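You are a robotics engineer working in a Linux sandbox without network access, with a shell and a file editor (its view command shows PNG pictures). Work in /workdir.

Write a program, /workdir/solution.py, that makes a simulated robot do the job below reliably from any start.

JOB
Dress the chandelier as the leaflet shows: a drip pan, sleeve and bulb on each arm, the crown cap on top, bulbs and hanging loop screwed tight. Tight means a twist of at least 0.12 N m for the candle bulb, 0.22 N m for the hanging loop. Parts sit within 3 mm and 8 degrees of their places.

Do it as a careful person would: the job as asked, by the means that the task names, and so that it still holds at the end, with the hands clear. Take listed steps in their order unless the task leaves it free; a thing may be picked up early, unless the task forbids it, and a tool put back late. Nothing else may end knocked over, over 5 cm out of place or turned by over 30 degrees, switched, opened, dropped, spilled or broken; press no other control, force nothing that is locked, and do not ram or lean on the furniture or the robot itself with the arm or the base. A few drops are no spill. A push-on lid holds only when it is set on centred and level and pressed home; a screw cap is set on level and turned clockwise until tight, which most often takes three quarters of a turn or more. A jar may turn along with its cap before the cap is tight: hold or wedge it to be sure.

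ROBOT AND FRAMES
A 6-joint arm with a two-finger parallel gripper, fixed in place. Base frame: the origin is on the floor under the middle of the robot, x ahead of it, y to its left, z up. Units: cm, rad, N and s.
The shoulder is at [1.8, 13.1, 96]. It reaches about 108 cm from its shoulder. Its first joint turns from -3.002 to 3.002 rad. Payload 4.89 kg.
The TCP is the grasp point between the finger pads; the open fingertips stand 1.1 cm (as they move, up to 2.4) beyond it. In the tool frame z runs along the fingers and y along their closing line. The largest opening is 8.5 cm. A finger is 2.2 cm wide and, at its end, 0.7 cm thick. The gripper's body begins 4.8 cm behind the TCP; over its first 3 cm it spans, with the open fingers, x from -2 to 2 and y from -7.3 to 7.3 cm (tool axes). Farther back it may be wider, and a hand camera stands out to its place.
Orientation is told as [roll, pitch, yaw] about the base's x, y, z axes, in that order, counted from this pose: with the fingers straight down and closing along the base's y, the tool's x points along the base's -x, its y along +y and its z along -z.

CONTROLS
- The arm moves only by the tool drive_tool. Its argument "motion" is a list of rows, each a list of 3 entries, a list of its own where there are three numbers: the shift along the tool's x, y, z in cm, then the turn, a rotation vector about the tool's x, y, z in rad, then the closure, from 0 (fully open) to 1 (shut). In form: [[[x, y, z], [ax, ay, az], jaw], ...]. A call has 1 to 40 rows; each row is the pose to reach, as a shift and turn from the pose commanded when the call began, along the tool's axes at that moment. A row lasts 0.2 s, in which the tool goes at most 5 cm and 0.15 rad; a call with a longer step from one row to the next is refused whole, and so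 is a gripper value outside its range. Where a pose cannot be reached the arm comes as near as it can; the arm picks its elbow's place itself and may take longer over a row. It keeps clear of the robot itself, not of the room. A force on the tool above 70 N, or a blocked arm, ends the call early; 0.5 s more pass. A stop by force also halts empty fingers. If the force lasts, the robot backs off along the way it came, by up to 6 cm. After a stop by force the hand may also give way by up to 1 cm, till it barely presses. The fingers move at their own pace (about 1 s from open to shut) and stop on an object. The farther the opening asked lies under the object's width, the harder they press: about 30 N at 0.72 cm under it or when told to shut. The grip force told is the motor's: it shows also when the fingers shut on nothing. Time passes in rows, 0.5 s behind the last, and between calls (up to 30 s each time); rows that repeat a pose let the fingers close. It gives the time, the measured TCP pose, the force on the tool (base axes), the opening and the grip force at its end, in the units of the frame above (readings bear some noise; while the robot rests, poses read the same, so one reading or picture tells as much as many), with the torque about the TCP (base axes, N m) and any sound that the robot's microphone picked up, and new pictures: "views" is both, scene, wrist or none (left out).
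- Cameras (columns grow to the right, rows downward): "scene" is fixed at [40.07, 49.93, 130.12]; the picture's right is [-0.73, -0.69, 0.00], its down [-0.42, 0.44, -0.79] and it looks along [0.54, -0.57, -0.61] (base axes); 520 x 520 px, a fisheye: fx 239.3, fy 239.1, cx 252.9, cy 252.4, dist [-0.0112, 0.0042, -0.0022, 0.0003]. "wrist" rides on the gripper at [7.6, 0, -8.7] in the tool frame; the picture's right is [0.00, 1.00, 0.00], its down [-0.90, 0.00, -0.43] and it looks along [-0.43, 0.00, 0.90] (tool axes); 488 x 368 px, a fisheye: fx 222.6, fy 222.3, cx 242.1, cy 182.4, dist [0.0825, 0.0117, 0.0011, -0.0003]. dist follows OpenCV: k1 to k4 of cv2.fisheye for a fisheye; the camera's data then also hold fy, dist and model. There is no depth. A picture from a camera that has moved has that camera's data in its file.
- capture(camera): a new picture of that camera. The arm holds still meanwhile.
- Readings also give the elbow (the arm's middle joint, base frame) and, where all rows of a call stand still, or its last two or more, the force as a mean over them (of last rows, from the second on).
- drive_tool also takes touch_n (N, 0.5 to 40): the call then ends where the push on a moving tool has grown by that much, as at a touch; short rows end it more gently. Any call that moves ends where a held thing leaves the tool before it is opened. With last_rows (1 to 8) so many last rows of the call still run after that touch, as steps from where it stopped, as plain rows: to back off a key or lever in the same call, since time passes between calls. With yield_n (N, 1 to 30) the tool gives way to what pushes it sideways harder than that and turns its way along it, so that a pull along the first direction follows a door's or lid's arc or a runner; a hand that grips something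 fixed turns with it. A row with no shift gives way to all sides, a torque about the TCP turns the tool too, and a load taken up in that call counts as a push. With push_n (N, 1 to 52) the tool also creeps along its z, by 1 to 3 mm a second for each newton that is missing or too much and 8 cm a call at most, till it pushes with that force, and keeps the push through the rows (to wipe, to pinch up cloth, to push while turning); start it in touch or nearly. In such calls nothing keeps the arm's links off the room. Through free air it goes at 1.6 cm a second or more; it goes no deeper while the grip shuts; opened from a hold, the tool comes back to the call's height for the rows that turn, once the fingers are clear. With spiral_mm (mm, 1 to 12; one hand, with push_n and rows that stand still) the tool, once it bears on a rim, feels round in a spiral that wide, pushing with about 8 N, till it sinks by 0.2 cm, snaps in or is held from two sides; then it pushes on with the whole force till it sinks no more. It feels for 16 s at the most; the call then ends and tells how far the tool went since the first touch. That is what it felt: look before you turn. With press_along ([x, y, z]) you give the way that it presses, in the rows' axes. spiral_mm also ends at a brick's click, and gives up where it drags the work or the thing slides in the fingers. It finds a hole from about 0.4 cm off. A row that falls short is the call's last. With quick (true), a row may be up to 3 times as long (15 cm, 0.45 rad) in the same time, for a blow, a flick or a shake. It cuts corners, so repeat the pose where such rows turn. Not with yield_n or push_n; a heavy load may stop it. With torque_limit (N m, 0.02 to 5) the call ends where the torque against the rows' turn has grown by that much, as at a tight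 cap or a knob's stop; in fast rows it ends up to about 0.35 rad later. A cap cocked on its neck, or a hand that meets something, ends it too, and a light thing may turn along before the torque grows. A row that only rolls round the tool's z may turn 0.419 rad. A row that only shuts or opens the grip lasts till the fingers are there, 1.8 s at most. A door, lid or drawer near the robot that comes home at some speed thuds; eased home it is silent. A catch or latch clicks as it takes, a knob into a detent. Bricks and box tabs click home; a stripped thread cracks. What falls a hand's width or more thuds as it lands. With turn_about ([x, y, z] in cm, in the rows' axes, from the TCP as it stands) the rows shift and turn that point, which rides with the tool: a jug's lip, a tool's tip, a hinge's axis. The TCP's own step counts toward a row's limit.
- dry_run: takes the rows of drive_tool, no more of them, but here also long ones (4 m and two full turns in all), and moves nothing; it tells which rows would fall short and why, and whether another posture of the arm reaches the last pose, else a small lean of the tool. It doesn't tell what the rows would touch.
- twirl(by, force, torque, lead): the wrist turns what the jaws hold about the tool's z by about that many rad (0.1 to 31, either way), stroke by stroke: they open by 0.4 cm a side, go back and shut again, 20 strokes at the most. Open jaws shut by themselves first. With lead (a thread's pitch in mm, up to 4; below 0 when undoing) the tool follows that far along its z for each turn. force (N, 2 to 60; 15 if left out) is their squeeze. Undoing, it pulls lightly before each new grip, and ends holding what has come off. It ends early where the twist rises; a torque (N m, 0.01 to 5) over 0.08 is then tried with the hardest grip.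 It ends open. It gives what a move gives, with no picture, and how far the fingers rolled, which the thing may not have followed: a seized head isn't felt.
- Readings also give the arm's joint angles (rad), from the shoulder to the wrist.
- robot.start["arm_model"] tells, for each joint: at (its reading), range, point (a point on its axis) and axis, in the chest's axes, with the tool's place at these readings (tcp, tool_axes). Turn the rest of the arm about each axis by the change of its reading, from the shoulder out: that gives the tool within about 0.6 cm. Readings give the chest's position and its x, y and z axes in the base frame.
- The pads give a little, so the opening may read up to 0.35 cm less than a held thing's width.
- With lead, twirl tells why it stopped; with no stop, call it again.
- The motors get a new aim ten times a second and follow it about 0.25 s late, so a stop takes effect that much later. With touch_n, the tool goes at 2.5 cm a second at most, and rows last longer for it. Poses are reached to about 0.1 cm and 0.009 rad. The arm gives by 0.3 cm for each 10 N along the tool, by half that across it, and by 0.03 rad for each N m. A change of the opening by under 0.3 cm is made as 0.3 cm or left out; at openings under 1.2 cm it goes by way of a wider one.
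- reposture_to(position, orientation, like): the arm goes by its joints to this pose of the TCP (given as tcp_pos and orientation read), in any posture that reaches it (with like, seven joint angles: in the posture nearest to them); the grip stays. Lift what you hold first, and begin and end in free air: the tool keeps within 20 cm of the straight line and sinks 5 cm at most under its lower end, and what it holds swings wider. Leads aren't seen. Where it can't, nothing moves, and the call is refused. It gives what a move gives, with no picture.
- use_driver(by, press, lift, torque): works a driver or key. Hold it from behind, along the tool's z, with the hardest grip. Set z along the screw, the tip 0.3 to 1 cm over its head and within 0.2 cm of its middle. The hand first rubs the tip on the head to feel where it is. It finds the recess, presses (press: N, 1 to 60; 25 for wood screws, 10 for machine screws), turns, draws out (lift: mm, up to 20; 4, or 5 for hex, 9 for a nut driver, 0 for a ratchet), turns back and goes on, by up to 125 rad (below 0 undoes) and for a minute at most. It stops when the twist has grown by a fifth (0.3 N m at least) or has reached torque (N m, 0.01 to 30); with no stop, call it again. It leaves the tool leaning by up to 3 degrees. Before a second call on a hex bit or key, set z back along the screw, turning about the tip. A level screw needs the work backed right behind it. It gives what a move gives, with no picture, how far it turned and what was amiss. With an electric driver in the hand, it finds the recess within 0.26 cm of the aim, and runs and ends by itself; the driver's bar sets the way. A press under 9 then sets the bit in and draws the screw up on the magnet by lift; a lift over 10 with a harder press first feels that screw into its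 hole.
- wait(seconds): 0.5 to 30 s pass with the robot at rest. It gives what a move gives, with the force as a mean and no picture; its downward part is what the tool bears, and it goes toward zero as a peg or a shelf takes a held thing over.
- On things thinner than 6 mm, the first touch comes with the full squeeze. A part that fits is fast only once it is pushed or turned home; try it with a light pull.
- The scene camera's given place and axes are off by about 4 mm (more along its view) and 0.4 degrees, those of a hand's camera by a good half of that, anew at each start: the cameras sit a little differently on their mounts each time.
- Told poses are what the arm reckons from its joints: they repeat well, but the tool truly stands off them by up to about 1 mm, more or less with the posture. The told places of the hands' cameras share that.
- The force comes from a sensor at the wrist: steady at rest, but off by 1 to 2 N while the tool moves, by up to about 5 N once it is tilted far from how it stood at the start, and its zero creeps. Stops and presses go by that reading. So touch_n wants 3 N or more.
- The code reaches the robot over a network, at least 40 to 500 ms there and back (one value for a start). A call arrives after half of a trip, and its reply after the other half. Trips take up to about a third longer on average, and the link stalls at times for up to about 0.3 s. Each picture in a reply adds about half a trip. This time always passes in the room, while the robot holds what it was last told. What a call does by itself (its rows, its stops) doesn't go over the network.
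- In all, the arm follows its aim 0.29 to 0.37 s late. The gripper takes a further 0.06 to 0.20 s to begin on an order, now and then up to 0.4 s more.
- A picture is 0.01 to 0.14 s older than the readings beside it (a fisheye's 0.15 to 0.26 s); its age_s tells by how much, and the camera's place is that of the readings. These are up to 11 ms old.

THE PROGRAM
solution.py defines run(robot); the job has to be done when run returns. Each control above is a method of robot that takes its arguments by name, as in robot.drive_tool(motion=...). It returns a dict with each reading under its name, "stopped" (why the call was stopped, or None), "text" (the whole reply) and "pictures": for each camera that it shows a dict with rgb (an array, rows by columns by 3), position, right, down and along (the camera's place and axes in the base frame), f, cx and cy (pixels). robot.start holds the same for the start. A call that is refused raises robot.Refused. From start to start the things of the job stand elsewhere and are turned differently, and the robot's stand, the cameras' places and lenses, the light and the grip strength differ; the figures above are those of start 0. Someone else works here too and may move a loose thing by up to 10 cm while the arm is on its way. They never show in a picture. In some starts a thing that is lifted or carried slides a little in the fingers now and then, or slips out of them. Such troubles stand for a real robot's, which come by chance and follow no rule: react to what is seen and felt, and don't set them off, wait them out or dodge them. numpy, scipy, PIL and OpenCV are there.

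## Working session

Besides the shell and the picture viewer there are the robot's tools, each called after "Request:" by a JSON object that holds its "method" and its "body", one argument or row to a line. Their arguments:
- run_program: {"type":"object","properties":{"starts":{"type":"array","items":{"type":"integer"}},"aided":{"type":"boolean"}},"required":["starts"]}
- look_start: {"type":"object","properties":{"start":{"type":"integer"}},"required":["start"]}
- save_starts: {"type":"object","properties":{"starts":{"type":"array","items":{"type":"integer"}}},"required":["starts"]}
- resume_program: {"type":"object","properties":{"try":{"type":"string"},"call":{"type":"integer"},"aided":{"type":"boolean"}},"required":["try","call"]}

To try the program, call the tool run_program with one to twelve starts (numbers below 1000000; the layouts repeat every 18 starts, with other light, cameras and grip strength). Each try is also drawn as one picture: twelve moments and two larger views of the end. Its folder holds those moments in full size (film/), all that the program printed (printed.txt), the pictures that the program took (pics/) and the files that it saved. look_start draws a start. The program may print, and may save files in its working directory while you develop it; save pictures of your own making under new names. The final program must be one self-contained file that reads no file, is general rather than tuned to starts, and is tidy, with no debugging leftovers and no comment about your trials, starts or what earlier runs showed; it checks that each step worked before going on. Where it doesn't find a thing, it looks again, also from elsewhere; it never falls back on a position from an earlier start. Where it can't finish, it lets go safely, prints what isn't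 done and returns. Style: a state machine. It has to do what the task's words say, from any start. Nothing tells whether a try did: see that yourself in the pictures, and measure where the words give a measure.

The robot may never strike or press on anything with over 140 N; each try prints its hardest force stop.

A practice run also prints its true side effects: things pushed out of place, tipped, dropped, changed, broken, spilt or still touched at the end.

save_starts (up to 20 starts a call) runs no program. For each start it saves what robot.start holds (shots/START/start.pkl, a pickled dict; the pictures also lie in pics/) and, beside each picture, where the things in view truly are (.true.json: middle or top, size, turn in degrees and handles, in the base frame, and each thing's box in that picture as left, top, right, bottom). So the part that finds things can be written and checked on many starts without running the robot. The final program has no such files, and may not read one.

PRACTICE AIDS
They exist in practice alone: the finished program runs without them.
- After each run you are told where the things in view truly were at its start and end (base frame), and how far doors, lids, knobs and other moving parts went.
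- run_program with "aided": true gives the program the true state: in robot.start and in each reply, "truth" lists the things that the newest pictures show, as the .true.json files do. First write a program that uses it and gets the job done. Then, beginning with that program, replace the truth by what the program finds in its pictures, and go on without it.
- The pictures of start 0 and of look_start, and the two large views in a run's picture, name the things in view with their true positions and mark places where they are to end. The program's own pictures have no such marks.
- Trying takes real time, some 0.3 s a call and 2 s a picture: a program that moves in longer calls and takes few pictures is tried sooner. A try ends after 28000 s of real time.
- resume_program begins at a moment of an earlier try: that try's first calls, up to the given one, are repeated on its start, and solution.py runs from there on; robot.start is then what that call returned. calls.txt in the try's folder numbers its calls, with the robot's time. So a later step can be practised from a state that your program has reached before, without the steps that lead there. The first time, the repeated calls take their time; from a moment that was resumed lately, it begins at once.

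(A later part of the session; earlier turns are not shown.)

```bash
cd /workdir/dev; cat src/55_plan.py src/60_arm.py
```

```text
# ---------------------------------------------------------------- planning

class Space:
    """How far the arm, the hand and its load (spheres in the tool frame) stay clear of everything; and ways through it."""
    TIGHT, FREE, ROOMY = .2, 1.4, 2.

    def __init__(self, kinematics, world, *without):
        self.kinematics, self.world = kinematics, world
        self.spheres = world.spheres(*without)
        self.tree, self.radii = cKDTree(self.spheres[:, :3]), np.append(self.spheres[:, 3], 0)
        self.floor = TABLE if world.table else TABLE + 28

    def to_walls(self, points):
        """The distance to the wall behind the table and to what stands beside it."""
        if not self.world.table:
            return np.full(points.shape[:-1], np.inf)
        x, y, z = np.moveaxis((points - self.world.table.p) @ self.world.table.R, -1, 0)
        return np.minimum(self.world.half[1] - y, np.maximum(self.world.half[0] - abs(x), z - 16))

    def to_things(self, points, reach):
        distance, index = self.tree.query(points, 3, distance_upper_bound=reach + 2 * self.ROOMY)
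        return (distance - self.radii[index]).min(-1)

    def clearance(self, poses, opening, load=None):
        """One figure for each pose; below zero where something touches or the arm cannot reach."""
        q, slack = self.kinematics.solve(poses)
        result, points = np.full(len(q), -9.), np.vstack([corners(*box) for box in hand_boxes(opening)])
        reached = np.flatnonzero(slack > 0)
        for batch in (reached[i:i + 200] for i in range(0, len(reached), 200)):
            (p, R), arm = self.kinematics.chain(q[batch])
            hand = points @ R.swapaxes(1, 2) + p[:, None]
            lowest = hand[..., 2].min(1)
            clear = [hand_gap(Pose(p, R), opening, self.spheres), self.to_walls(hand).min(1),
                     hand[:, points[:, 2] < -3, 2].min(1) - self.floor - .5,
                     (np.minimum.reduce([self.to_things(arm, 7.), self.to_walls(arm), arm[..., 2] - self.floor])
                      - Kinematics.RADII).min(1)]
            clear.append(2 * (np.linalg.norm(hand[:, -40:, None] - arm[:, None, Kinematics.NEAR_HAND], axis=3).min((1, 2)) - 5))
            if load is not None:
                held = load[:, :3] @ R.swapaxes(1, 2) + p[:, None]
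                clear.append((self.to_things(held, 1.8) - load[:, 3]).min(1))
                lowest = np.minimum(lowest, (held[..., 2] - load[:, 3]).min(1) + .4)
            # The fingertips and the load may come close to the table, but do not count as free there.
            clear.append(np.interp(lowest - self.floor, (0, .12, 4, 6), (-1, .8, self.FREE, self.ROOMY)))
            result[batch] = np.minimum.reduce(clear)
        return result.reshape(poses.p.shape[:-1])

    def way_out(self, pose, opening, load=None):
        """Poses that lead in straight legs from a tight place into the open, without coming closer to anything; or None."""
        back, steps = -pose.R[:, 2], np.append(np.arange(0, 6, .5), np.arange(6, 24))
        if load is not None:
            # A part may brush what it already rests against.
            touch = (self.to_things(pose.apply(load[:, :3]), 1.8) - load[:, 3]).min()
            load = load - np.array([0, 0, 0, max(.3 - touch, 0)])
        need, lift = min(self.TIGHT, self.clearance(pose, opening, load) - .04), UP * (0. if load is None else .6)
        poses = pose.moved(lift + steps[:, None] * unit(np.array([back, back + UP, UP] if load is None else [UP, back + UP, back]))[:, None])
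        clear = self.clearance(poses, opening, load)
        worst = np.minimum.accumulate(clear, 1)
        cost = (.04 * steps + .05 * np.arange(3)[:, None] - 2 * np.minimum(worst, .8) - clear
                - np.minimum(clear, 1).cumsum(1) / (1 + np.arange(len(steps))))
        cost[(worst < max(need, min(worst[0, 0] - .1, .45))) | (clear < self.FREE) | (steps < 5)] = np.inf
        if np.isfinite(cost).any():
            return [pose.moved(lift), poses.at(np.unravel_index(cost.argmin(), cost.shape))]
        return self.wriggle(pose, opening, load, need)

    def wriggle(self, pose, opening, load, need):
        """Climbs toward more room by small random steps, keeping the best paths, and straightens the first to get out."""
        chance, paths, worst = np.random.default_rng(0), [[pose]], np.array([self.ROOMY])
        for count in range(90):
            parent = chance.integers(len(paths), size=250)
            ends, size = Pose.stack([path[-1] for path in paths]).at(parent), min(.3 + .02 * count, 1.)
            lever = ends.R[:, :, 2] * chance.choice([0, 0, 12, 24], (250, 1))
            swings = turn(chance.normal(size=(250, 3)) * .02 * size * (count > 3 or load is None))
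            shifts = unit(chance.normal((0, 0, .3), 1, (250, 3))) * min(size, .8) * chance.choice([.3, 1], (250, 1))
            poses = Pose(ends.p - lever + shifts, swings) * Pose(lever, ends.R)
            clear, away = self.clearance(poses, opening, load), np.linalg.norm(poses.p - pose.p, axis=1)
            score = clear + np.minimum(worst[parent], clear) + .1 * away + .03 * poses.p[:, 2] + chance.normal(0, .05, 250)
            best = [i for i in np.argsort(-score)[:25] if clear[i] >= need]
            if not best:
                return None
            paths, worst = [paths[parent[i]] + [poses.at(i)] for i in best], np.minimum(worst[parent], clear)[best]
            if clear[best[0]] >= self.FREE + .2 and away[best[0]] >= 5:
                return self.straightened(paths[0], opening, load)[1:]
        return None

    def straightened(self, path, opening, load):
        clear, kept = self.clearance(Pose.stack(path), opening, load), [0]
        while kept[-1] < len(path) - 1:
            i = kept[-1]
            kept.append(next((k for k in range(len(path) - 1, i + 1, -2) if (
                self.clearance(Pose.stack([path[i].blend(path[k], (n - i) / (k - i)) for n in range(i, k)]), opening, load)
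                >= np.minimum(clear[i:k], .9) - .05).all()), i + 1))
        return [path[i] for i in kept]

    def leg(self, a, b):
        """Poses along the straight line between two sets of joint angles."""
        n = 2 + int(abs(b - a) @ (90, 90, 60, 30, 30, 12) / 1.5)
        return self.kinematics.chain(np.linspace(a, b, n))[0]

    def route(self, start, goal, opening, load=None):
        """Legs in joint space from one pose to another that keep well clear, as arrays of poses; or None."""
        ends = Pose.stack([start, goal])
        (a, b), at_ends = self.kinematics.solve(ends)[0], self.clearance(ends, opening, load)

        def passable(one, other):
            poses = self.leg(one, other)
            away = np.linalg.norm(poses.p - ends.p[:, None], axis=2)
            need = np.minimum((at_ends[:, None] - .15 + .08 * away).min(0), self.FREE)
            if load is not None and not self.world.on_table(poses.p[away.min(0) > 12], -4).all():
                return False
            return all((self.clearance(poses.at(part), opening, load) >= need[part]).all() for part in (np.s_[::6], np.s_[:]))

        def stops(end, q, shifts):
            poses = end.moved(shifts)
            free = self.kinematics.solve(poses)[0][self.clearance(poses, opening, load) > self.FREE]
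            return [q] + list(itertools.islice((via for via in free if passable(q, via)), 8))

        if at_ends[1] < 0:
            return None
        if passable(a, b):
            return [self.leg(a, b)]
        inward = unit((self.kinematics.origin - ends.p) * (1, 1, 0))
        raised = [np.array([UP * up + way * pull for up in (7, 14, 22, 32) for pull in (0, 8, 20)]) for way in inward]
        scattered = np.random.default_rng(0).normal((0, 0, 14), (10, 10, 8), (60, 3))
        for shifts in (raised, (scattered, scattered)):
            ways = [np.array([a, out, down, b]) for out, down in itertools.product(*map(stops, (start, goal), (a, b), shifts))]
            for way in sorted(ways, key=lambda w: (abs(np.diff(w, axis=0)) @ (3, 3, 2, 1, 1, .3)).sum()):
                if passable(way[1], way[2]):
                    return [self.leg(one, other) for one, other in zip(way, way[1:]) if (one != other).any()]
        return None


# A pick has the tool's pose and opening; a delivery has the tool's poses for looking, for hovering and for letting go.
Pick = namedtuple('Pick', 'cost thing part grip pitch pose opening')
Delivery = namedtuple('Delivery', 'cost spot look hover release')


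class Planner:
    """Chooses how parts are taken, where they go, and how the hand turns them."""
    AWKWARD = 4.5       # a part that costs more than this to fit is first set aside

    def __init__(self, kinematics, world):
        self.kinematics, self.world = kinematics, world

    def space(self, *without):
        return Space(self.kinematics, self.world, *without)

    def strain(self, poses, clearance):
        """The cost of a tight place, of an awkward posture, and of repeating a failure."""
        slack, rise = self.kinematics.solve(poses)[1].reshape(clearance.shape), poses.R[..., 2, 2]
        cost = np.interp(clearance, (0, Space.TIGHT, .8), (6, 2.4, 0)) + 4 * np.maximum(.2 - slack, 0) + .6 * (1 + rise) ** 2
        for failed in self.world.failed:
            cost += 2 * ((np.linalg.norm(poses.p - failed.p, axis=-1) < 3) & ((poses.R * failed.R).sum((-1, -2)) > 2.75))
        return np.where((clearance >= 0) & (rise < .1), cost, np.inf)

    @staticmethod
    def grip_poses(thing, part, grip, ways):
        """Tool poses and their costs for rows of azimuth, pitch, roll, offset across the pads and depth in the fingers."""
        azimuth, pitch, roll, offset, depth = ways.T
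        frame = part * grip.frame
        R = frame.R @ hand_axes(*np.radians([azimuth, pitch, roll]))
        x, y, z = R[:, 2].T
        across = np.clip(offset - .5 * x, -.75, .75)
        below = abs(x) * PAD + x * across + abs(y) * (grip.width / 2 + 1.3) - y * grip.aside
        bite = np.minimum((frame.p[2] - TABLE - .17 - below) / np.maximum(-z, .01), depth)
        poses = Pose(frame.p, R) * Pose(np.column_stack([-across, 0 * x + grip.aside, bite - fingertip(grip.width)]), np.eye(3))
        cost = 2 * abs(pitch - grip.best) / grip.most + 4 * abs(y) + abs(roll) / 5 + 1.5 * abs(offset) + 1.2 - bite
        sound = ((bite > .25) & (z < -.3) & (abs(y) < (.15 if thing.shape is LOOP else .55)) & (depth < 1.21)
                 & (abs(pitch) >= grip.least) & (abs(pitch) <= grip.most) & (abs(roll) <= 7 * (thing.shape is SLEEVE)))
        sound &= hand_gap(poses, grip.width + .3, thing.spheres) > -.05
        return poses.at(sound), cost[sound] + (not grip.firm), ways[sound]

    def picks(self, thing, firm, rounds):
        """Ways to close the fingers on a part without touching anything else, the best first.

        A grid of grips is refined in some rounds by scattering new ones round those with most room."""
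        space, chance, found = self.space(thing), np.random.default_rng(self.world.failures(thing)), []
        parts = [thing.pose] + [reversed_pose(SLEEVE, thing.pose)] * bool(thing.shape is SLEEVE and thing.pose.R[2, 2] < .7)
        grid = np.array(list(itertools.product(range(0, 360, 10), range(-150, 151, 10), [0], [0], [1.2])), float)

        def room(poses, width, gap):
            own = hand_gap(poses, width + gap, thing.spheres) + .15
            return np.minimum(space.clearance(poses, width + gap), np.where(own > .25, own + .25, own))

        for part, grip in itertools.product(parts, [g for g in GRIPS[thing.shape] if g.firm or not firm]):
            poses, cost, ways = self.grip_poses(thing, part, grip, grid)
            for spread in np.geomspace(1, .06, rounds if len(ways) else 0):
                ways = ways[np.argsort(.4 / rounds * cost - np.minimum(room(poses, grip.width, .7), .8))]
                best = ways[np.sort(np.unique(ways[:, :2] // (15, 45), axis=0, return_index=True)[1])[:int(3 + 57 * spread)]]
                scatter = chance.normal(size=(900 // len(best), *best.shape)) * (10, 10, 4 * (thing.shape is SLEEVE), .5, .5) * spread
                poses, cost, ways = self.grip_poses(thing, part, grip, np.vstack([best, *(best + scatter)]))
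            for gap in (1.8, 1.1, .7)[:3 if len(ways) else 0]:
                total = cost + self.strain(poses, room(poses, grip.width, gap)) + .3 / gap
                found += [Pick(total[i], thing, part, grip, ways[i, 1], poses.at(i), grip.width + gap)
                          for i in np.flatnonzero(np.isfinite(total))]
        return sorted(found, key=lambda pick: pick.cost)

    def leave(self, pick):
        """The ways out of a pick with the empty hand and with the part, or None if one is lacking."""
        empty = self.space().way_out(pick.pose, pick.opening)
        load = placed(pick.pose.inverse(), pick.thing.spheres)
        laden = empty and self.space(pick.thing).way_out(pick.pose, pick.grip.width, load)
        return laden and (empty, laden)

    def deliveries(self, thing, held, width):
        """Ways to put a part, held in this pose in the tool frame, on a post; the best first."""
        space, mount, found = self.space(thing), MOUNTS[thing.shape], []
        load = placed(held, thing.shape.spheres)
        turns = Pose(np.zeros((36, 3)), turn(np.outer(np.arange(36) * np.pi / 18, UP))) * held.inverse()
        ahead = unit(np.cross(turns.R[:, :, 1], UP))
        heights = np.append(mount.rest + np.arange(3) * .5, np.linspace(mount.rest, mount.entry + .8, 4)[1:])
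        for spot in self.world.posts(thing.shape):
            poses = turns.moved(spot + heights[:, None, None] * UP)
            clear = np.minimum(space.clearance(poses, width + 1.6), space.clearance(poses, width) + .6)
            release = np.array([self.strain(poses.at(i), clear[i:].min(0)) + .2 * i for i in range(3 if thing.shape is PAN else 1)])
            looks = poses.at(-1).moved(np.array([3.5, 1.5, 0])[:, None, None] * ahead + 1.8 * UP)
            look = self.strain(looks, space.clearance(looks, width, load) - .6) + np.array([0, .5, 1])[:, None]
            q = self.kinematics.solve(Pose.stack([poses.at(0), looks.at(0)]))[0].reshape(2, -1, 6)
            cost = np.where(abs(q[0] - q[1]).max(1) < 1.5, release.min(0) + look.min(0), np.inf)
            found += [Delivery(cost[i], spot, looks.at((look[:, i].argmin(), i)), poses.at((-1, i)), poses.at((release[:, i].argmin(), i)))
                      for i in np.flatnonzero(np.isfinite(cost))]
        return sorted(found, key=lambda delivery: delivery.cost)

    def set_downs(self, thing, held, width):
        """Ways to lay a held part on a free place of the table, turned so that it is easy to take again."""
        space, table, grip = self.space(thing), self.world.table, GRIPS[thing.shape][0]
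        spots = table.apply(np.array(list(itertools.product(range(-48, 49, 3), range(-24, 25, 3), [0.]))))
        room = cKDTree(space.spheres[:, :2]).query(spots[:, :2])[0]
        reach = np.linalg.norm((spots - self.kinematics.origin)[:, :2], axis=1)
        bad = np.maximum(12 - room, 0) / 2 + np.maximum(abs(reach - 64) - 10, 0) / 8 + np.linalg.norm(spots - thing.middle, axis=1) / 60
        lowest, found = (thing.spheres[:, 2] - thing.spheres[:, 3]).min(), []
        for i in np.argsort(bad)[:12]:
            moved = thing.pose.moved(spots[i] - thing.middle * (1, 1, 0) - UP * lowest)
            parts = Pose.stack([moved.turned(turn(UP * a), spots[i]) for a in np.arange(18) * np.pi / 9])
            x, y, _ = ((.1 * heading(self.kinematics.outward(spots[i])) - UP) @ parts.R).T
            again = parts * Pose(grip.frame.p, hand_axes(np.arctan2(y, x), math.radians(grip.best))) * station(-1.4)
            poses = parts * held.inverse()
            cost = bad[i] + sum(self.strain(p, space.clearance(p.moved(UP * .3), width + 1.6)) for p in (poses, again, poses.moved(6 * UP)))
            found += [Delivery(cost[k], spots[i], *(poses.at(k).moved(UP * z) for z in (6, 1, 0))) for k in np.flatnonzero(np.isfinite(cost))]
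        return sorted(found, key=lambda delivery: delivery.cost)

    def fetch(self, thing, aside=False):
        """The best pick from which a part can go straight onto the chandelier, or be set aside; else None."""
        best, limit = None, np.inf if aside else self.AWKWARD
        for rounds, enough in ((0, 3), (8, 5), (24, 0))[:3 if aside else 2]:
            tried, left = [], 10
            for pick in self.picks(thing, not aside, rounds):
                if pick.cost >= limit - .2 or not left:
                    break
                if any(np.dot(pick.pose.gap(pose), (.3, 1)) < .15 or abs(pick.pitch - pitch) < 5 for pose, pitch in tried):
                    continue
                held = pick.pose.inverse() * pick.part
                ends = self.set_downs(thing, held, pick.grip.width) if aside else self.deliveries(thing, held, pick.grip.width)
                cost, left = pick.cost + (ends[0].cost * (not aside) if ends else np.inf), left - 1
                blocked = cost < limit and not self.leave(pick)
                tried.append((pick.pose, np.nan if blocked or aside else pick.pitch))
                if cost < limit and not blocked:
                    best, limit = pick._replace(cost=cost), cost
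            if best and best.cost < enough:
                break
        return best

    def blockers(self, thing):
        """The loose parts that stand in the way of the best grip on this one."""
        world = copy.copy(self.world)
        world.loose = [thing]
        pick = Planner(self.kinematics, world).fetch(thing, aside=True)
        if not pick:
            return []
        poses = pick.pose.moved(np.arange(6)[:, None] * UP)
        return [t for t in self.world.loose if t is not thing and hand_gap(poses, pick.opening, t.spheres).min() < 1]

    def arc(self, thing):
        """The best clockwise arc for turning a part on its post, as tool poses a notch apart, placed about zero; or None."""
        space, thread, arcs = self.space(thing), THREADS[thing.shape], []
        azimuths = self.kinematics.outward(thing.pose.p) + np.pi - np.arange(2 * NOTCHES) * 2 * np.pi / NOTCHES
        for tilt in np.radians(thread.tilts):
            R = hand_axes(azimuths, tilt)
            poses = Pose(thing.pose.p + UP * (thread.height + 1.25) - (fingertip(thread.width) - 1.25) * R[:, :, 2], R)
            q, slack = self.kinematics.solve(poses)
            clear = space.clearance(poses.moved(np.array([.6, -.9])[:, None, None] * UP), thread.clearing).min(0)
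            free = (clear > .5) & (slack > .03)
            breaks = np.flatnonzero(~free[1:] | ~free[:-1] | (abs(np.diff(q, axis=0)).max(1) > .2)) + 1
            run = max(np.split(np.arange(len(free)), breaks), key=len)
            if len(run) > NOTCHES * (.55 if thing.shape is LOOP else .08):
                arcs.append((.55 * NOTCHES / len(run) + 2 * tilt, poses.at(run).moved(-thing.pose.p)))
        return min(arcs, key=lambda arc: arc[0])[1] if arcs else None

    def outlook(self, thing):
        """A planner for the time when this part's turn has come and it is the last of its kind."""
        world = copy.copy(self.world)
        world.fitted = list(world.fitted)
        for shape in ORDER[len(world.fitted):ORDER.index(thing.shape) + ORDER.count(thing.shape) - 1]:
            spot = min(world.posts(shape), key=lambda p: np.linalg.norm(p - thing.middle))
            world.fitted.append(Thing(shape, UPRIGHT.moved(spot + UP * MOUNTS[shape].home)))
        world.loose = [t for t in world.loose if t is thing or ORDER.index(t.shape) > ORDER.index(thing.shape)]
        return Planner(self.kinematics, world)
# ---------------------------------------------------------------- moving

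class Mishap(Exception):
    """A step did not go as planned."""


class Arm:
    """Sends the tool along paths of base-frame poses and keeps the latest readings."""

    def __init__(self, robot):
        self.robot = robot
        self.closure = 0.
        self.read(robot.start)
        self.aim = self.pose

    def read(self, reply):
        self.pose = Pose(np.array(reply['tcp_pos'], float),
                         Rotation.from_euler('xyz', reply['orientation']).as_matrix() * (-1, 1, -1))
        self.opening, self.squeeze = reply['gripper_width'], reply['gripper_force']
        self.force, self.torque = np.array(reply['contact_force'], float), np.array(reply['torque'], float)
        self.stopped = reply['stopped']

    def send(self, poses, **limits):
        """One call with these rows. Rows count from the commanded pose, which has to be reckoned along."""
        back = self.aim.inverse()
        rows = [[(back * a).p.tolist(), turn_of((back * a).R).tolist(), self.closure] for a in poses]
        self.read(self.robot.drive_tool(motion=rows, **limits))
        distance, angle = poses[-1].gap(self.pose)
        arrived = not self.stopped and distance < .8 + .01 * self.aim.gap(poses[-1])[0] and angle < .1
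        if self.stopped and 'measured' not in self.stopped:
            self.aim = min([self.aim] + along([self.aim] + poses, .05, .005), key=lambda a: np.dot(a.gap(self.pose), (1, 10)))
        else:
            self.aim = poses[-1] if arrived else self.pose
        return arrived

    def anchor(self):
        """Counts the next move from where the tool truly is, which takes out the error of the moves before."""
        self.aim = self.pose

    def follow(self, poses, step=4.5, angle=.14, **limits):
        """Goes through the poses in straight legs; tells whether the tool got to the end."""
        rows = along([self.aim] + list(poses), step, angle)
        while rows:
            n = next((i for i, a in enumerate(rows) if i == 39 or self.aim.gap(a)[1] > 2.8), len(rows))
            now, rows = rows[:n], rows[n:]
            if not self.send(now if rows else now + now[-1:], **limits):
                return False
        return True

    def creep(self, poses, step=.4, touch=8):
        """The same, slowly, and only until the tool touches something."""
        return self.follow(poses, step, step / 12, touch_n=touch)

    def feel(self):
        """Presses down lightly and feels round in a spiral; tells whether the load came to be held from the sides."""
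        self.send([self.aim] * 3, push_n=6, spiral_mm=4, press_along=(-UP @ self.aim.R).tolist())
        self.anchor()
        return 'two sides' in (self.stopped or '')

    def twist(self, axis, readings=1):
        """The torque about the upright through this point, as the mean of some readings."""
        total = 0.
        for i in range(readings):
            if i:
                self.send([self.aim])
            total += self.torque[2] + np.cross(self.pose.p - axis, self.force)[2] / 100
        return total / readings

    def jaws(self, opening):
        self.closure = float(np.clip(1 - opening / OPEN, 0, 1))
        self.send([self.aim] * 3)
```

```bash
cd /workdir/dev; cat src/70_job.py
```

```text
# ---------------------------------------------------------------- the job

class Job:
    """The state machine. Each state is a method that does one step, checks it, and returns the next state."""
    PATIENCE = 24       # fresh starts and mishaps without progress, after which the job is given up
    # Rings of survey views about the arm's first axis: radius, degrees between views, tilt and swivel of the hand.
    SWEEPS = [[(51, 22, -.1, 0), (75, 14, -.05, 0)], [(42, 25, -.1, .9), (62, 17, -.1, -.9), (78, 15, .05, .9)],
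              [(48, 21, -.1, -1.5), (68, 15, 0, 1.5)]]

    def __init__(self, robot):
        self.robot, self.arm, self.world = robot, Arm(robot), World()
        self.kinematics = Kinematics(robot.start)
        self.planner = Planner(self.kinematics, self.world)
        self.home = self.arm.pose
        self.seat, self.blue = UPRIGHT, None        # the camera's error on the hand, and the table's colour
        self.awkward = []                           # parts that cannot go straight onto the chandelier
        self.thing = self.pick = self.delivery = None
        self.venture = None                         # the pose that is to blame if the present step goes wrong
        self.held, self.aside = None, False         # the part's pose in the hand, and whether it goes back to the table
        self.arc, self.notch, self.turns = None, 0, 0.
        self.attempts = self.setbacks = 0

    def run(self):
        state = self.survey
        while state:
            try:
                state = state()
            except (Mishap, self.robot.Refused) as trouble:
                print(f'{state.__name__}: {trouble}')
                self.setbacks += 1
                state = None if state == self.finish else self.recover if self.setbacks < self.PATIENCE else self.finish
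        for shape in ORDER[len(self.world.fitted):]:
            print(f'Not done: a {shape.name} is not on.')
        for thing in self.world.fitted:
            if thing.slack:
                print(f'Not done: a {thing.shape.name} is not tight.')

    # ---- what the states share

    def look(self):
        view = View(self.robot.capture(camera='wrist')['pictures']['wrist'], self.blue, self.arm.pose, self.arm.opening)
        view.camera, self.blue = view.told * self.seat, view.blue
        return view

    def situation(self):
        """The space round the hand, its opening and its load."""
        if self.held:
            return self.planner.space(self.thing), self.arm.opening, placed(self.held, self.thing.shape.spheres)
        return self.planner.space(), self.arm.opening, None

    def withdraw(self):
        """Leaves a tight place."""
        space, opening, load = self.situation()
        if space.clearance(self.arm.aim, opening, load) < Space.FREE:
            way = space.way_out(self.arm.aim, opening, load) or [self.arm.aim.moved(UP * 3)]
            if not self.arm.creep(way, .5, 15):
                raise Mishap(self.arm.stopped or 'the way out is blocked')

    def travel(self, goal):
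        """Goes to a pose in the open; tells whether it got there."""
        space, opening, load = self.situation()
        self.arm.anchor()
        legs = space.route(self.arm.aim, goal, opening, load)
        arrived = legs and all(self.arm.follow([leg.at(i) for i in range(len(leg.p) - 1, 0, -2)][::-1]) for leg in legs)
        if legs and self.arm.stopped:
            raise Mishap(self.arm.stopped)
        return bool(arrived)

    def sweep(self, rings):
        """Pictures from above, from all places on these rings that look onto the table."""
        origin, views = self.kinematics.origin * (1, 1, 0), []
        ground = np.stack(np.meshgrid(np.arange(-110, 130, 1.5), np.arange(-130, 130, 1.5), [TABLE]), -1)[:, :, 0]
        blue = np.zeros(ground.shape[:2], np.uint8)
        poses = [Pose(origin + radius * heading(a) + UP * 109, hand_axes(a + swivel, tilt))
                 for radius, step, tilt, swivel in rings for a in np.radians(np.arange(-130 // step * step, 131, step))]
        seen = [View(picture) for picture in self.robot.start['pictures'].values()]
        while True:
            for view in seen:
                blue |= View.sample(view.share('table') * view.free, view.pixels(ground)) > .7
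            hull = cv2.convexHull(np.float32(ground[largest_patch(blue, 3)][:, :2]))
            wanted = [i for i, a in enumerate(poses) if cv2.pointPolygonTest(hull, a.p[:2].tolist(), True) > -9]
            if not wanted:
                return views
            pose = poses.pop(min(wanted, key=lambda i: np.linalg.norm(poses[i].p - self.arm.pose.p)))
            seen = [self.look()] if self.travel(pose) else []
            views += seen

    def circle(self, target, swivels, tilt, places):
        """Pictures of a point from several sides, with the point at one of these places in the tool frame."""
        views = []
        for R in hand_axes(self.kinematics.outward(target) + np.radians(swivels), tilt):
            if any(self.travel(Pose(target - R @ place, R)) for place in places):
                views.append(self.look())
        return views

    def has_grip(self, width):
        return self.arm.squeeze > 6 and abs(self.arm.opening - width) < .75

    def let_go(self):
        self.held = None
        self.arm.jaws(self.pick.grip.width + 1.6)
        self.withdraw()

    def swing(self, notch):
        """Moves the open fingers along their arc round the part."""
        notches = np.linspace(self.notch, notch, 2 + abs(notch - self.notch) // 2).round().astype(int)
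        if not self.arm.follow([self.arc.at(i).moved(self.thing.pose.p) for i in notches]):
            raise Mishap(f'the hand cannot get round the {self.thing.shape.name}')
        self.notch = notch

    # ---- the states

    def survey(self):
        """Finds the chandelier, the furnishings and all loose parts."""
        world, views = self.world, []
        self.arm.jaws(OPEN)
        for rings in self.SWEEPS:
            views += self.sweep(rings)
            if not world.chandelier:
                if not views or not world.find_chandelier(views):
                    continue
                views += self.circle(world.chandelier.pose.p + 14 * UP, (-150, -80, 80, 150), -.1, [(-15, 0, 20), (-11, 0, 20), (-7, 0, 21)])
                found, self.seat = calibrate(world.chandelier.pose, views)
                world.chandelier.pose = found.pose
            world.find_furnishings(views)
            if world.find_parts(views):
                break
        if not world.chandelier:
            raise Mishap('the chandelier is not in sight')
        self.awkward = [t for t in world.loose if not self.planner.outlook(t).fetch(t)]
        return self.choose

    def choose(self):
        """Picks the next part of the leaflet's order, or a part that has to be set aside first."""
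        world, planner = self.world, self.planner
        self.thing, self.setbacks = next((t for t in world.fitted if t.slack), None), self.setbacks + 1
        if self.setbacks > self.PATIENCE or len(world.fitted) == len(ORDER) and not self.thing:
            return self.finish
        if self.thing:
            return self.check
        shape = ORDER[len(world.fitted)]
        due = sorted((t for t in world.loose if t.shape is shape), key=lambda t: (world.failures(t), t not in self.awkward))
        trapped = (t for t in self.awkward if t.shape is not shape)
        options = itertools.chain(((t, True) for t in trapped), ((t, False) for t in due if t in self.awkward),
                                  ((t, True) for t in due if t in self.awkward), ((t, False) for t in due), ((t, True) for t in due),
                                  ((other, True) for t in due for other in planner.blockers(t)))
        for self.thing, self.aside in options:
            self.pick = planner.fetch(self.thing, self.aside)
            if self.pick:
                self.venture = self.pick.pose
                return self.approach
        raise Mishap(f'no {shape.name} is within reach')

    def approach(self):
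        """Goes over the part, measures it again, and puts the open fingers round it."""
        thing, pick = self.thing, self.pick
        way = [pick.pose] + self.planner.leave(pick)[0]
        self.arm.jaws(pick.opening)
        if not self.travel(way[-1]):
            raise Mishap(f'no way leads to the {thing.shape.name}')
        found = self.world.measure_nearby(thing, self.look())
        if found.seen > .25:
            if found.match < .45:
                raise Mishap(f'the {thing.shape.name} is no longer where it was')
            shift, thing.pose = found.pose * thing.pose.inverse(), found.pose
            if np.dot(pick.pose.gap(shift * pick.pose), (1, 3)) > .6:
                return self.choose
            self.pick, way = pick._replace(part=shift * pick.part, pose=shift * pick.pose), [shift * pose for pose in way]
        self.arm.anchor()
        if not self.arm.creep(way[::-1]) and self.arm.pose.gap(way[0])[0] > .25:
            raise Mishap(f'the fingers touched something on the way to the {thing.shape.name}')
        return self.grip

    def grip(self):
        """Centres the fingers by a last picture, closes them, and lifts."""
        thing, pick, arm = self.thing, self.pick, self.arm
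        found = self.world.measure_nearby(thing, self.look())
        shift = found.pose * thing.pose.inverse() if found.match > .5 and found.seen > .25 else UPRIGHT
        pose, part, thing.pose = shift * pick.pose, shift * pick.part, shift * thing.pose
        if np.dot(pose.gap(pick.pose), (1, 3)) > 1:
            self.withdraw()
            return self.choose
        if pose.gap(arm.pose)[0] > .08:
            arm.anchor()
            arm.creep([pose], .1)
        for harder in (0, .35):
            arm.jaws(pick.grip.width - .45 - harder)
            if arm.squeeze > 10:
                break
        if not self.has_grip(pick.grip.width):
            raise Mishap(f'the fingers missed the {thing.shape.name}')
        held = arm.pose.inverse() * part
        centre = (held * pick.grip.frame).p
        if pick.grip.firm:
            held = held.turned(shortest_turn(held.R[:, 2], unit(held.R[:, 2] * (1, 0, 1))), centre)
        self.held, self.attempts = held.moved(np.array([0, -pick.grip.aside - centre[1], 0])), 0
        thing.pose = part
        try:
            self.withdraw()
        except Mishap:
            if self.has_grip(pick.grip.width):
                arm.creep([pose], .3)
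            self.let_go()
            raise
        return self.carry

    def carry(self):
        """Brings the part over its post, or over a free place on the table."""
        thing, width = self.thing, self.pick.grip.width
        ends = (self.planner.set_downs if self.aside else self.planner.deliveries)(thing, self.held, width)
        self.venture = None
        self.delivery = next((end for end in ends[:12] if self.travel(end.look)), None)
        if not self.delivery:
            raise Mishap(f'there is no way with the {thing.shape.name}')
        if not self.has_grip(width):
            raise Mishap(f'the {thing.shape.name} has slipped out')
        self.venture = self.delivery.release
        return self.set_down if self.aside else self.align

    def set_down(self):
        thing, arm = self.thing, self.arm
        if arm.creep([self.delivery.hover], touch=6):
            arm.creep([self.delivery.release.moved(UP * -.3)], .1, 5)
        thing.pose = arm.pose * self.held
        thing.pose = thing.pose.moved(UP * (TABLE - (thing.spheres[:, 2] - thing.spheres[:, 3]).min()))
        self.let_go()
        found = self.world.measure_nearby(thing, self.look())
        if found.match < .45:
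            raise Mishap(f'the {thing.shape.name} is not where it was laid')
        thing.pose, self.awkward = found.pose, [t for t in self.awkward if t is not thing]
        return self.choose

    def align(self):
        """Measures the part in the hand and its post in one picture, and brings the one over the other."""
        thing, arm, mount = self.thing, self.arm, MOUNTS[self.thing.shape]
        view = self.look()
        drop = (self.delivery.release * self.held).p[2] - TABLE
        found = fit_in_hand(thing.shape, arm.pose * self.held, view, .05 if self.attempts else .12)
        slid, self.held = found.pose.gap(arm.pose * self.held), arm.pose.inverse() * found.pose
        if np.dot(slid, (1, 5)) > .8 and self.attempts < 3:
            self.attempts += 1
            return self.carry
        post = UPRIGHT.moved(self.delivery.spot)
        mask = self.world.sight(view, placed(post, mount.post.spheres), thing) & view.clear_of(placed(found.pose, thing.shape.spheres))
        seen = fit(mount.post, post, [view], [mask], (.08, .08, .03, 1e-4, 1e-4, 1e-4), spans=(3, 2, 1.5, 1, 1))
        spot = (seen.pose.p if seen.match > .4 and seen.seen > .2 else post.p) * (1, 1, 0) + UP * TABLE
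        upright = Pose(spot, shortest_turn(found.pose.R[:, 2], UP) @ found.pose.R) * self.held.inverse()
        self.delivery = self.delivery._replace(hover=upright.moved(UP * (mount.entry + .4)), release=upright.moved(UP * drop))
        arm.anchor()
        if not arm.follow([self.delivery.hover.moved(UP * .6)], 1.5):
            raise Mishap(arm.stopped or 'the arm fell short')
        return self.insert

    def insert(self):
        """Lowers the part onto its post; where it lands on something, the wrist feels round for the way in."""
        thing, arm, mount, delivery = self.thing, self.arm, MOUNTS[self.thing.shape], self.delivery
        end = delivery.release.moved(UP * (.1 if thing.shape in (PAN, SLEEVE) else -.5))
        mouth = delivery.hover.moved(-UP * min(2., delivery.hover.p[2] - end.p[2]))

        def excess():
            """How far the part is still too high, if it is still held."""
            return (arm.pose * self.held).p[2] - TABLE - mount.caught if self.has_grip(self.pick.grip.width) else 0.
        for goal, step, touch in ((delivery.hover, .3, 6), (mouth, .12, 6), (end, .3, 7)):
            arm.anchor()
            if not arm.creep([goal], step, touch):
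                break
        confined = (thing.shape is LOOP or excess() > 0) and arm.feel()
        if excess() > .3 * confined and arm.creep([arm.aim.moved(UP * (delivery.look.p - arm.aim.p)), delivery.look], .5, 12):
            self.attempts += 1
            if self.attempts > 3:
                raise Mishap(f'the {thing.shape.name} does not go on')
            return self.align
        self.world.loose.remove(thing)
        self.world.fitted.append(thing)
        thing.pose = Pose(delivery.spot + UP * mount.rest, (delivery.release * self.held).R)
        self.let_go()
        return self.check

    def check(self):
        """Looks whether the part sits where it belongs, from more sides if one picture leaves a doubt."""
        thing, world, views = self.thing, self.world, [self.look()]
        for swivels in ((), (-60, 0, 60), (-120, 120, 180)):
            views += self.circle(thing.middle, swivels, .45, [(4, 0, 10), (3, 0, 15), (2, 0, 20)]) if swivels else []
            found = world.measure_on_post(thing, views, TABLE + MOUNTS[thing.shape].entry + .3)
            if found.match > .5 and found.seen > .3 and np.dot(found.pose.gap(thing.pose), (1, .5)) < .45:
                self.venture, self.setbacks = None, self.setbacks * thing.slack
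                return self.embrace if thing.slack else self.choose
        if thing.shape in THREADS and not thing.slack:
            thing.slack = True
            raise Mishap(f'the {thing.shape.name} is not home')
        world.fitted.remove(thing)
        world.loose.append(thing)
        thing.pose = found.pose
        raise Mishap(f'the {thing.shape.name} does not sit on its post')

    def embrace(self):
        """Puts the open fingers round a bulb or the loop, and finds its axis by pictures from two sides."""
        thing, arm, thread = self.thing, self.arm, THREADS[self.thing.shape]
        self.arc, self.turns, space = self.planner.arc(thing), 0., self.planner.space()
        arm.jaws(thread.clearing)
        for self.notch in range(0, len(self.arc.p) if self.arc else 0, NOTCHES // 12):
            pose = self.arc.at(self.notch).moved(thing.pose.p)
            way = space.way_out(pose, thread.clearing)
            if way and self.travel(way[-1]):
                break
        else:
            raise Mishap(f'the hand cannot get round the {thing.shape.name}')
        arm.anchor()
        if not arm.creep(way[::-1] + [pose]):
            raise Mishap(f'the fingers touched the {thing.shape.name} too soon')
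        views = []
        for notch in (min(NOTCHES // 4, len(self.arc.p) - 1), 0):
            self.swing(notch)
            views.append(self.look())
        found = self.world.measure_on_post(thing, views)
        if found.match > .35:
            thing.pose = Pose(np.append(found.pose.p[:2], thing.pose.p[2]), axes(UP, found.pose.R[:, 0]))
        arm.anchor()
        return self.stroke

    def stroke(self):
        """Grips the part and turns it clockwise, to the arc's end or until the wrist feels the twist that it needs."""
        thing, arm, arc = self.thing, self.arm, self.arc
        thread, mount = THREADS[thing.shape], MOUNTS[thing.shape]
        by_faces = abs(arc.R[:NOTCHES // 2 + 1, :, 1] @ thing.pose.R[:, 0]).argmin()
        self.swing(by_faces if thing.shape is LOOP else 0)
        idle, twist, bias = arm.twist(thing.pose.p, 2), 0., arm.force
        arm.jaws(thread.holding)
        if not self.has_grip(thread.width):
            raise Mishap(f'the fingers missed the {thing.shape.name}')
        while self.notch < len(arc.p) - 1 and twist < thread.twist:
            # A push from the side shows that the true axis lies that way.
            push = (arm.force - bias) * (1, 1, 0)
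            thing.pose = thing.pose.moved(.015 * (push - np.clip(push, -2.5, 2.5)))
            gently = twist > .35 * thread.twist or arm.stopped
            steps = np.arange(min(2 if gently else 38, len(arc.p) - self.notch))
            poses = [arc.at(self.notch + i).moved(thing.pose.p - UP * thread.lead * i / NOTCHES) for i in steps]
            if not arm.follow(poses[1:], **({} if gently else {'torque_limit': .4 * thread.twist})) and gently:
                raise Mishap(f'the hand cannot turn the {thing.shape.name}')
            done = np.argmin([pose.gap(arm.aim)[1] for pose in poses])
            self.notch, self.turns = self.notch + done, self.turns + done / NOTCHES
            thing.pose = Pose(thing.pose.p - UP * thread.lead * done / NOTCHES, turn(-UP * 2 * np.pi * done / NOTCHES) @ thing.pose.R)
            twist = abs(arm.twist(thing.pose.p) - idle)
        loaded = arm.twist(thing.pose.p, 4 if twist > .5 * thread.twist else 1)
        arm.jaws(thread.clearing)
        thing.pose.p[2] = max(thing.pose.p[2], TABLE + mount.home)
        if twist > .5 * thread.twist and abs(loaded - arm.twist(thing.pose.p, 4)) > .85 * thread.twist:
            thing.pose.p[2], thing.slack = TABLE + mount.home, False
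            self.withdraw()
            return self.check
        if self.turns > (mount.rest - mount.home) / thread.lead + 4:
            raise Mishap(f'the {thing.shape.name} does not get tight')
        return self.stroke

    def recover(self):
        """Puts down what is still held and gets clear, before looking at everything again."""
        if self.venture:
            self.world.failed.append(self.venture)
        self.venture = None
        if self.held and self.has_grip(self.pick.grip.width):
            self.aside = True
            self.withdraw()
            return self.carry
        self.held = None
        if self.arm.squeeze > 3:
            self.arm.jaws(self.arm.opening + 1.2)
        self.withdraw()
        return self.survey

    def finish(self):
        """Lowers what is still held until it rests on something, and takes the hand clear of the work."""
        if self.arm.squeeze > 3:
            if self.held:
                self.arm.creep([self.arm.aim.moved(UP * (TABLE - self.arm.aim.p[2]))], .5, 7)
            self.held = None
            self.arm.jaws(self.arm.opening + 1.6)
        self.withdraw()
        self.travel(self.home)


def run(robot):
    Job(robot).run()
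```

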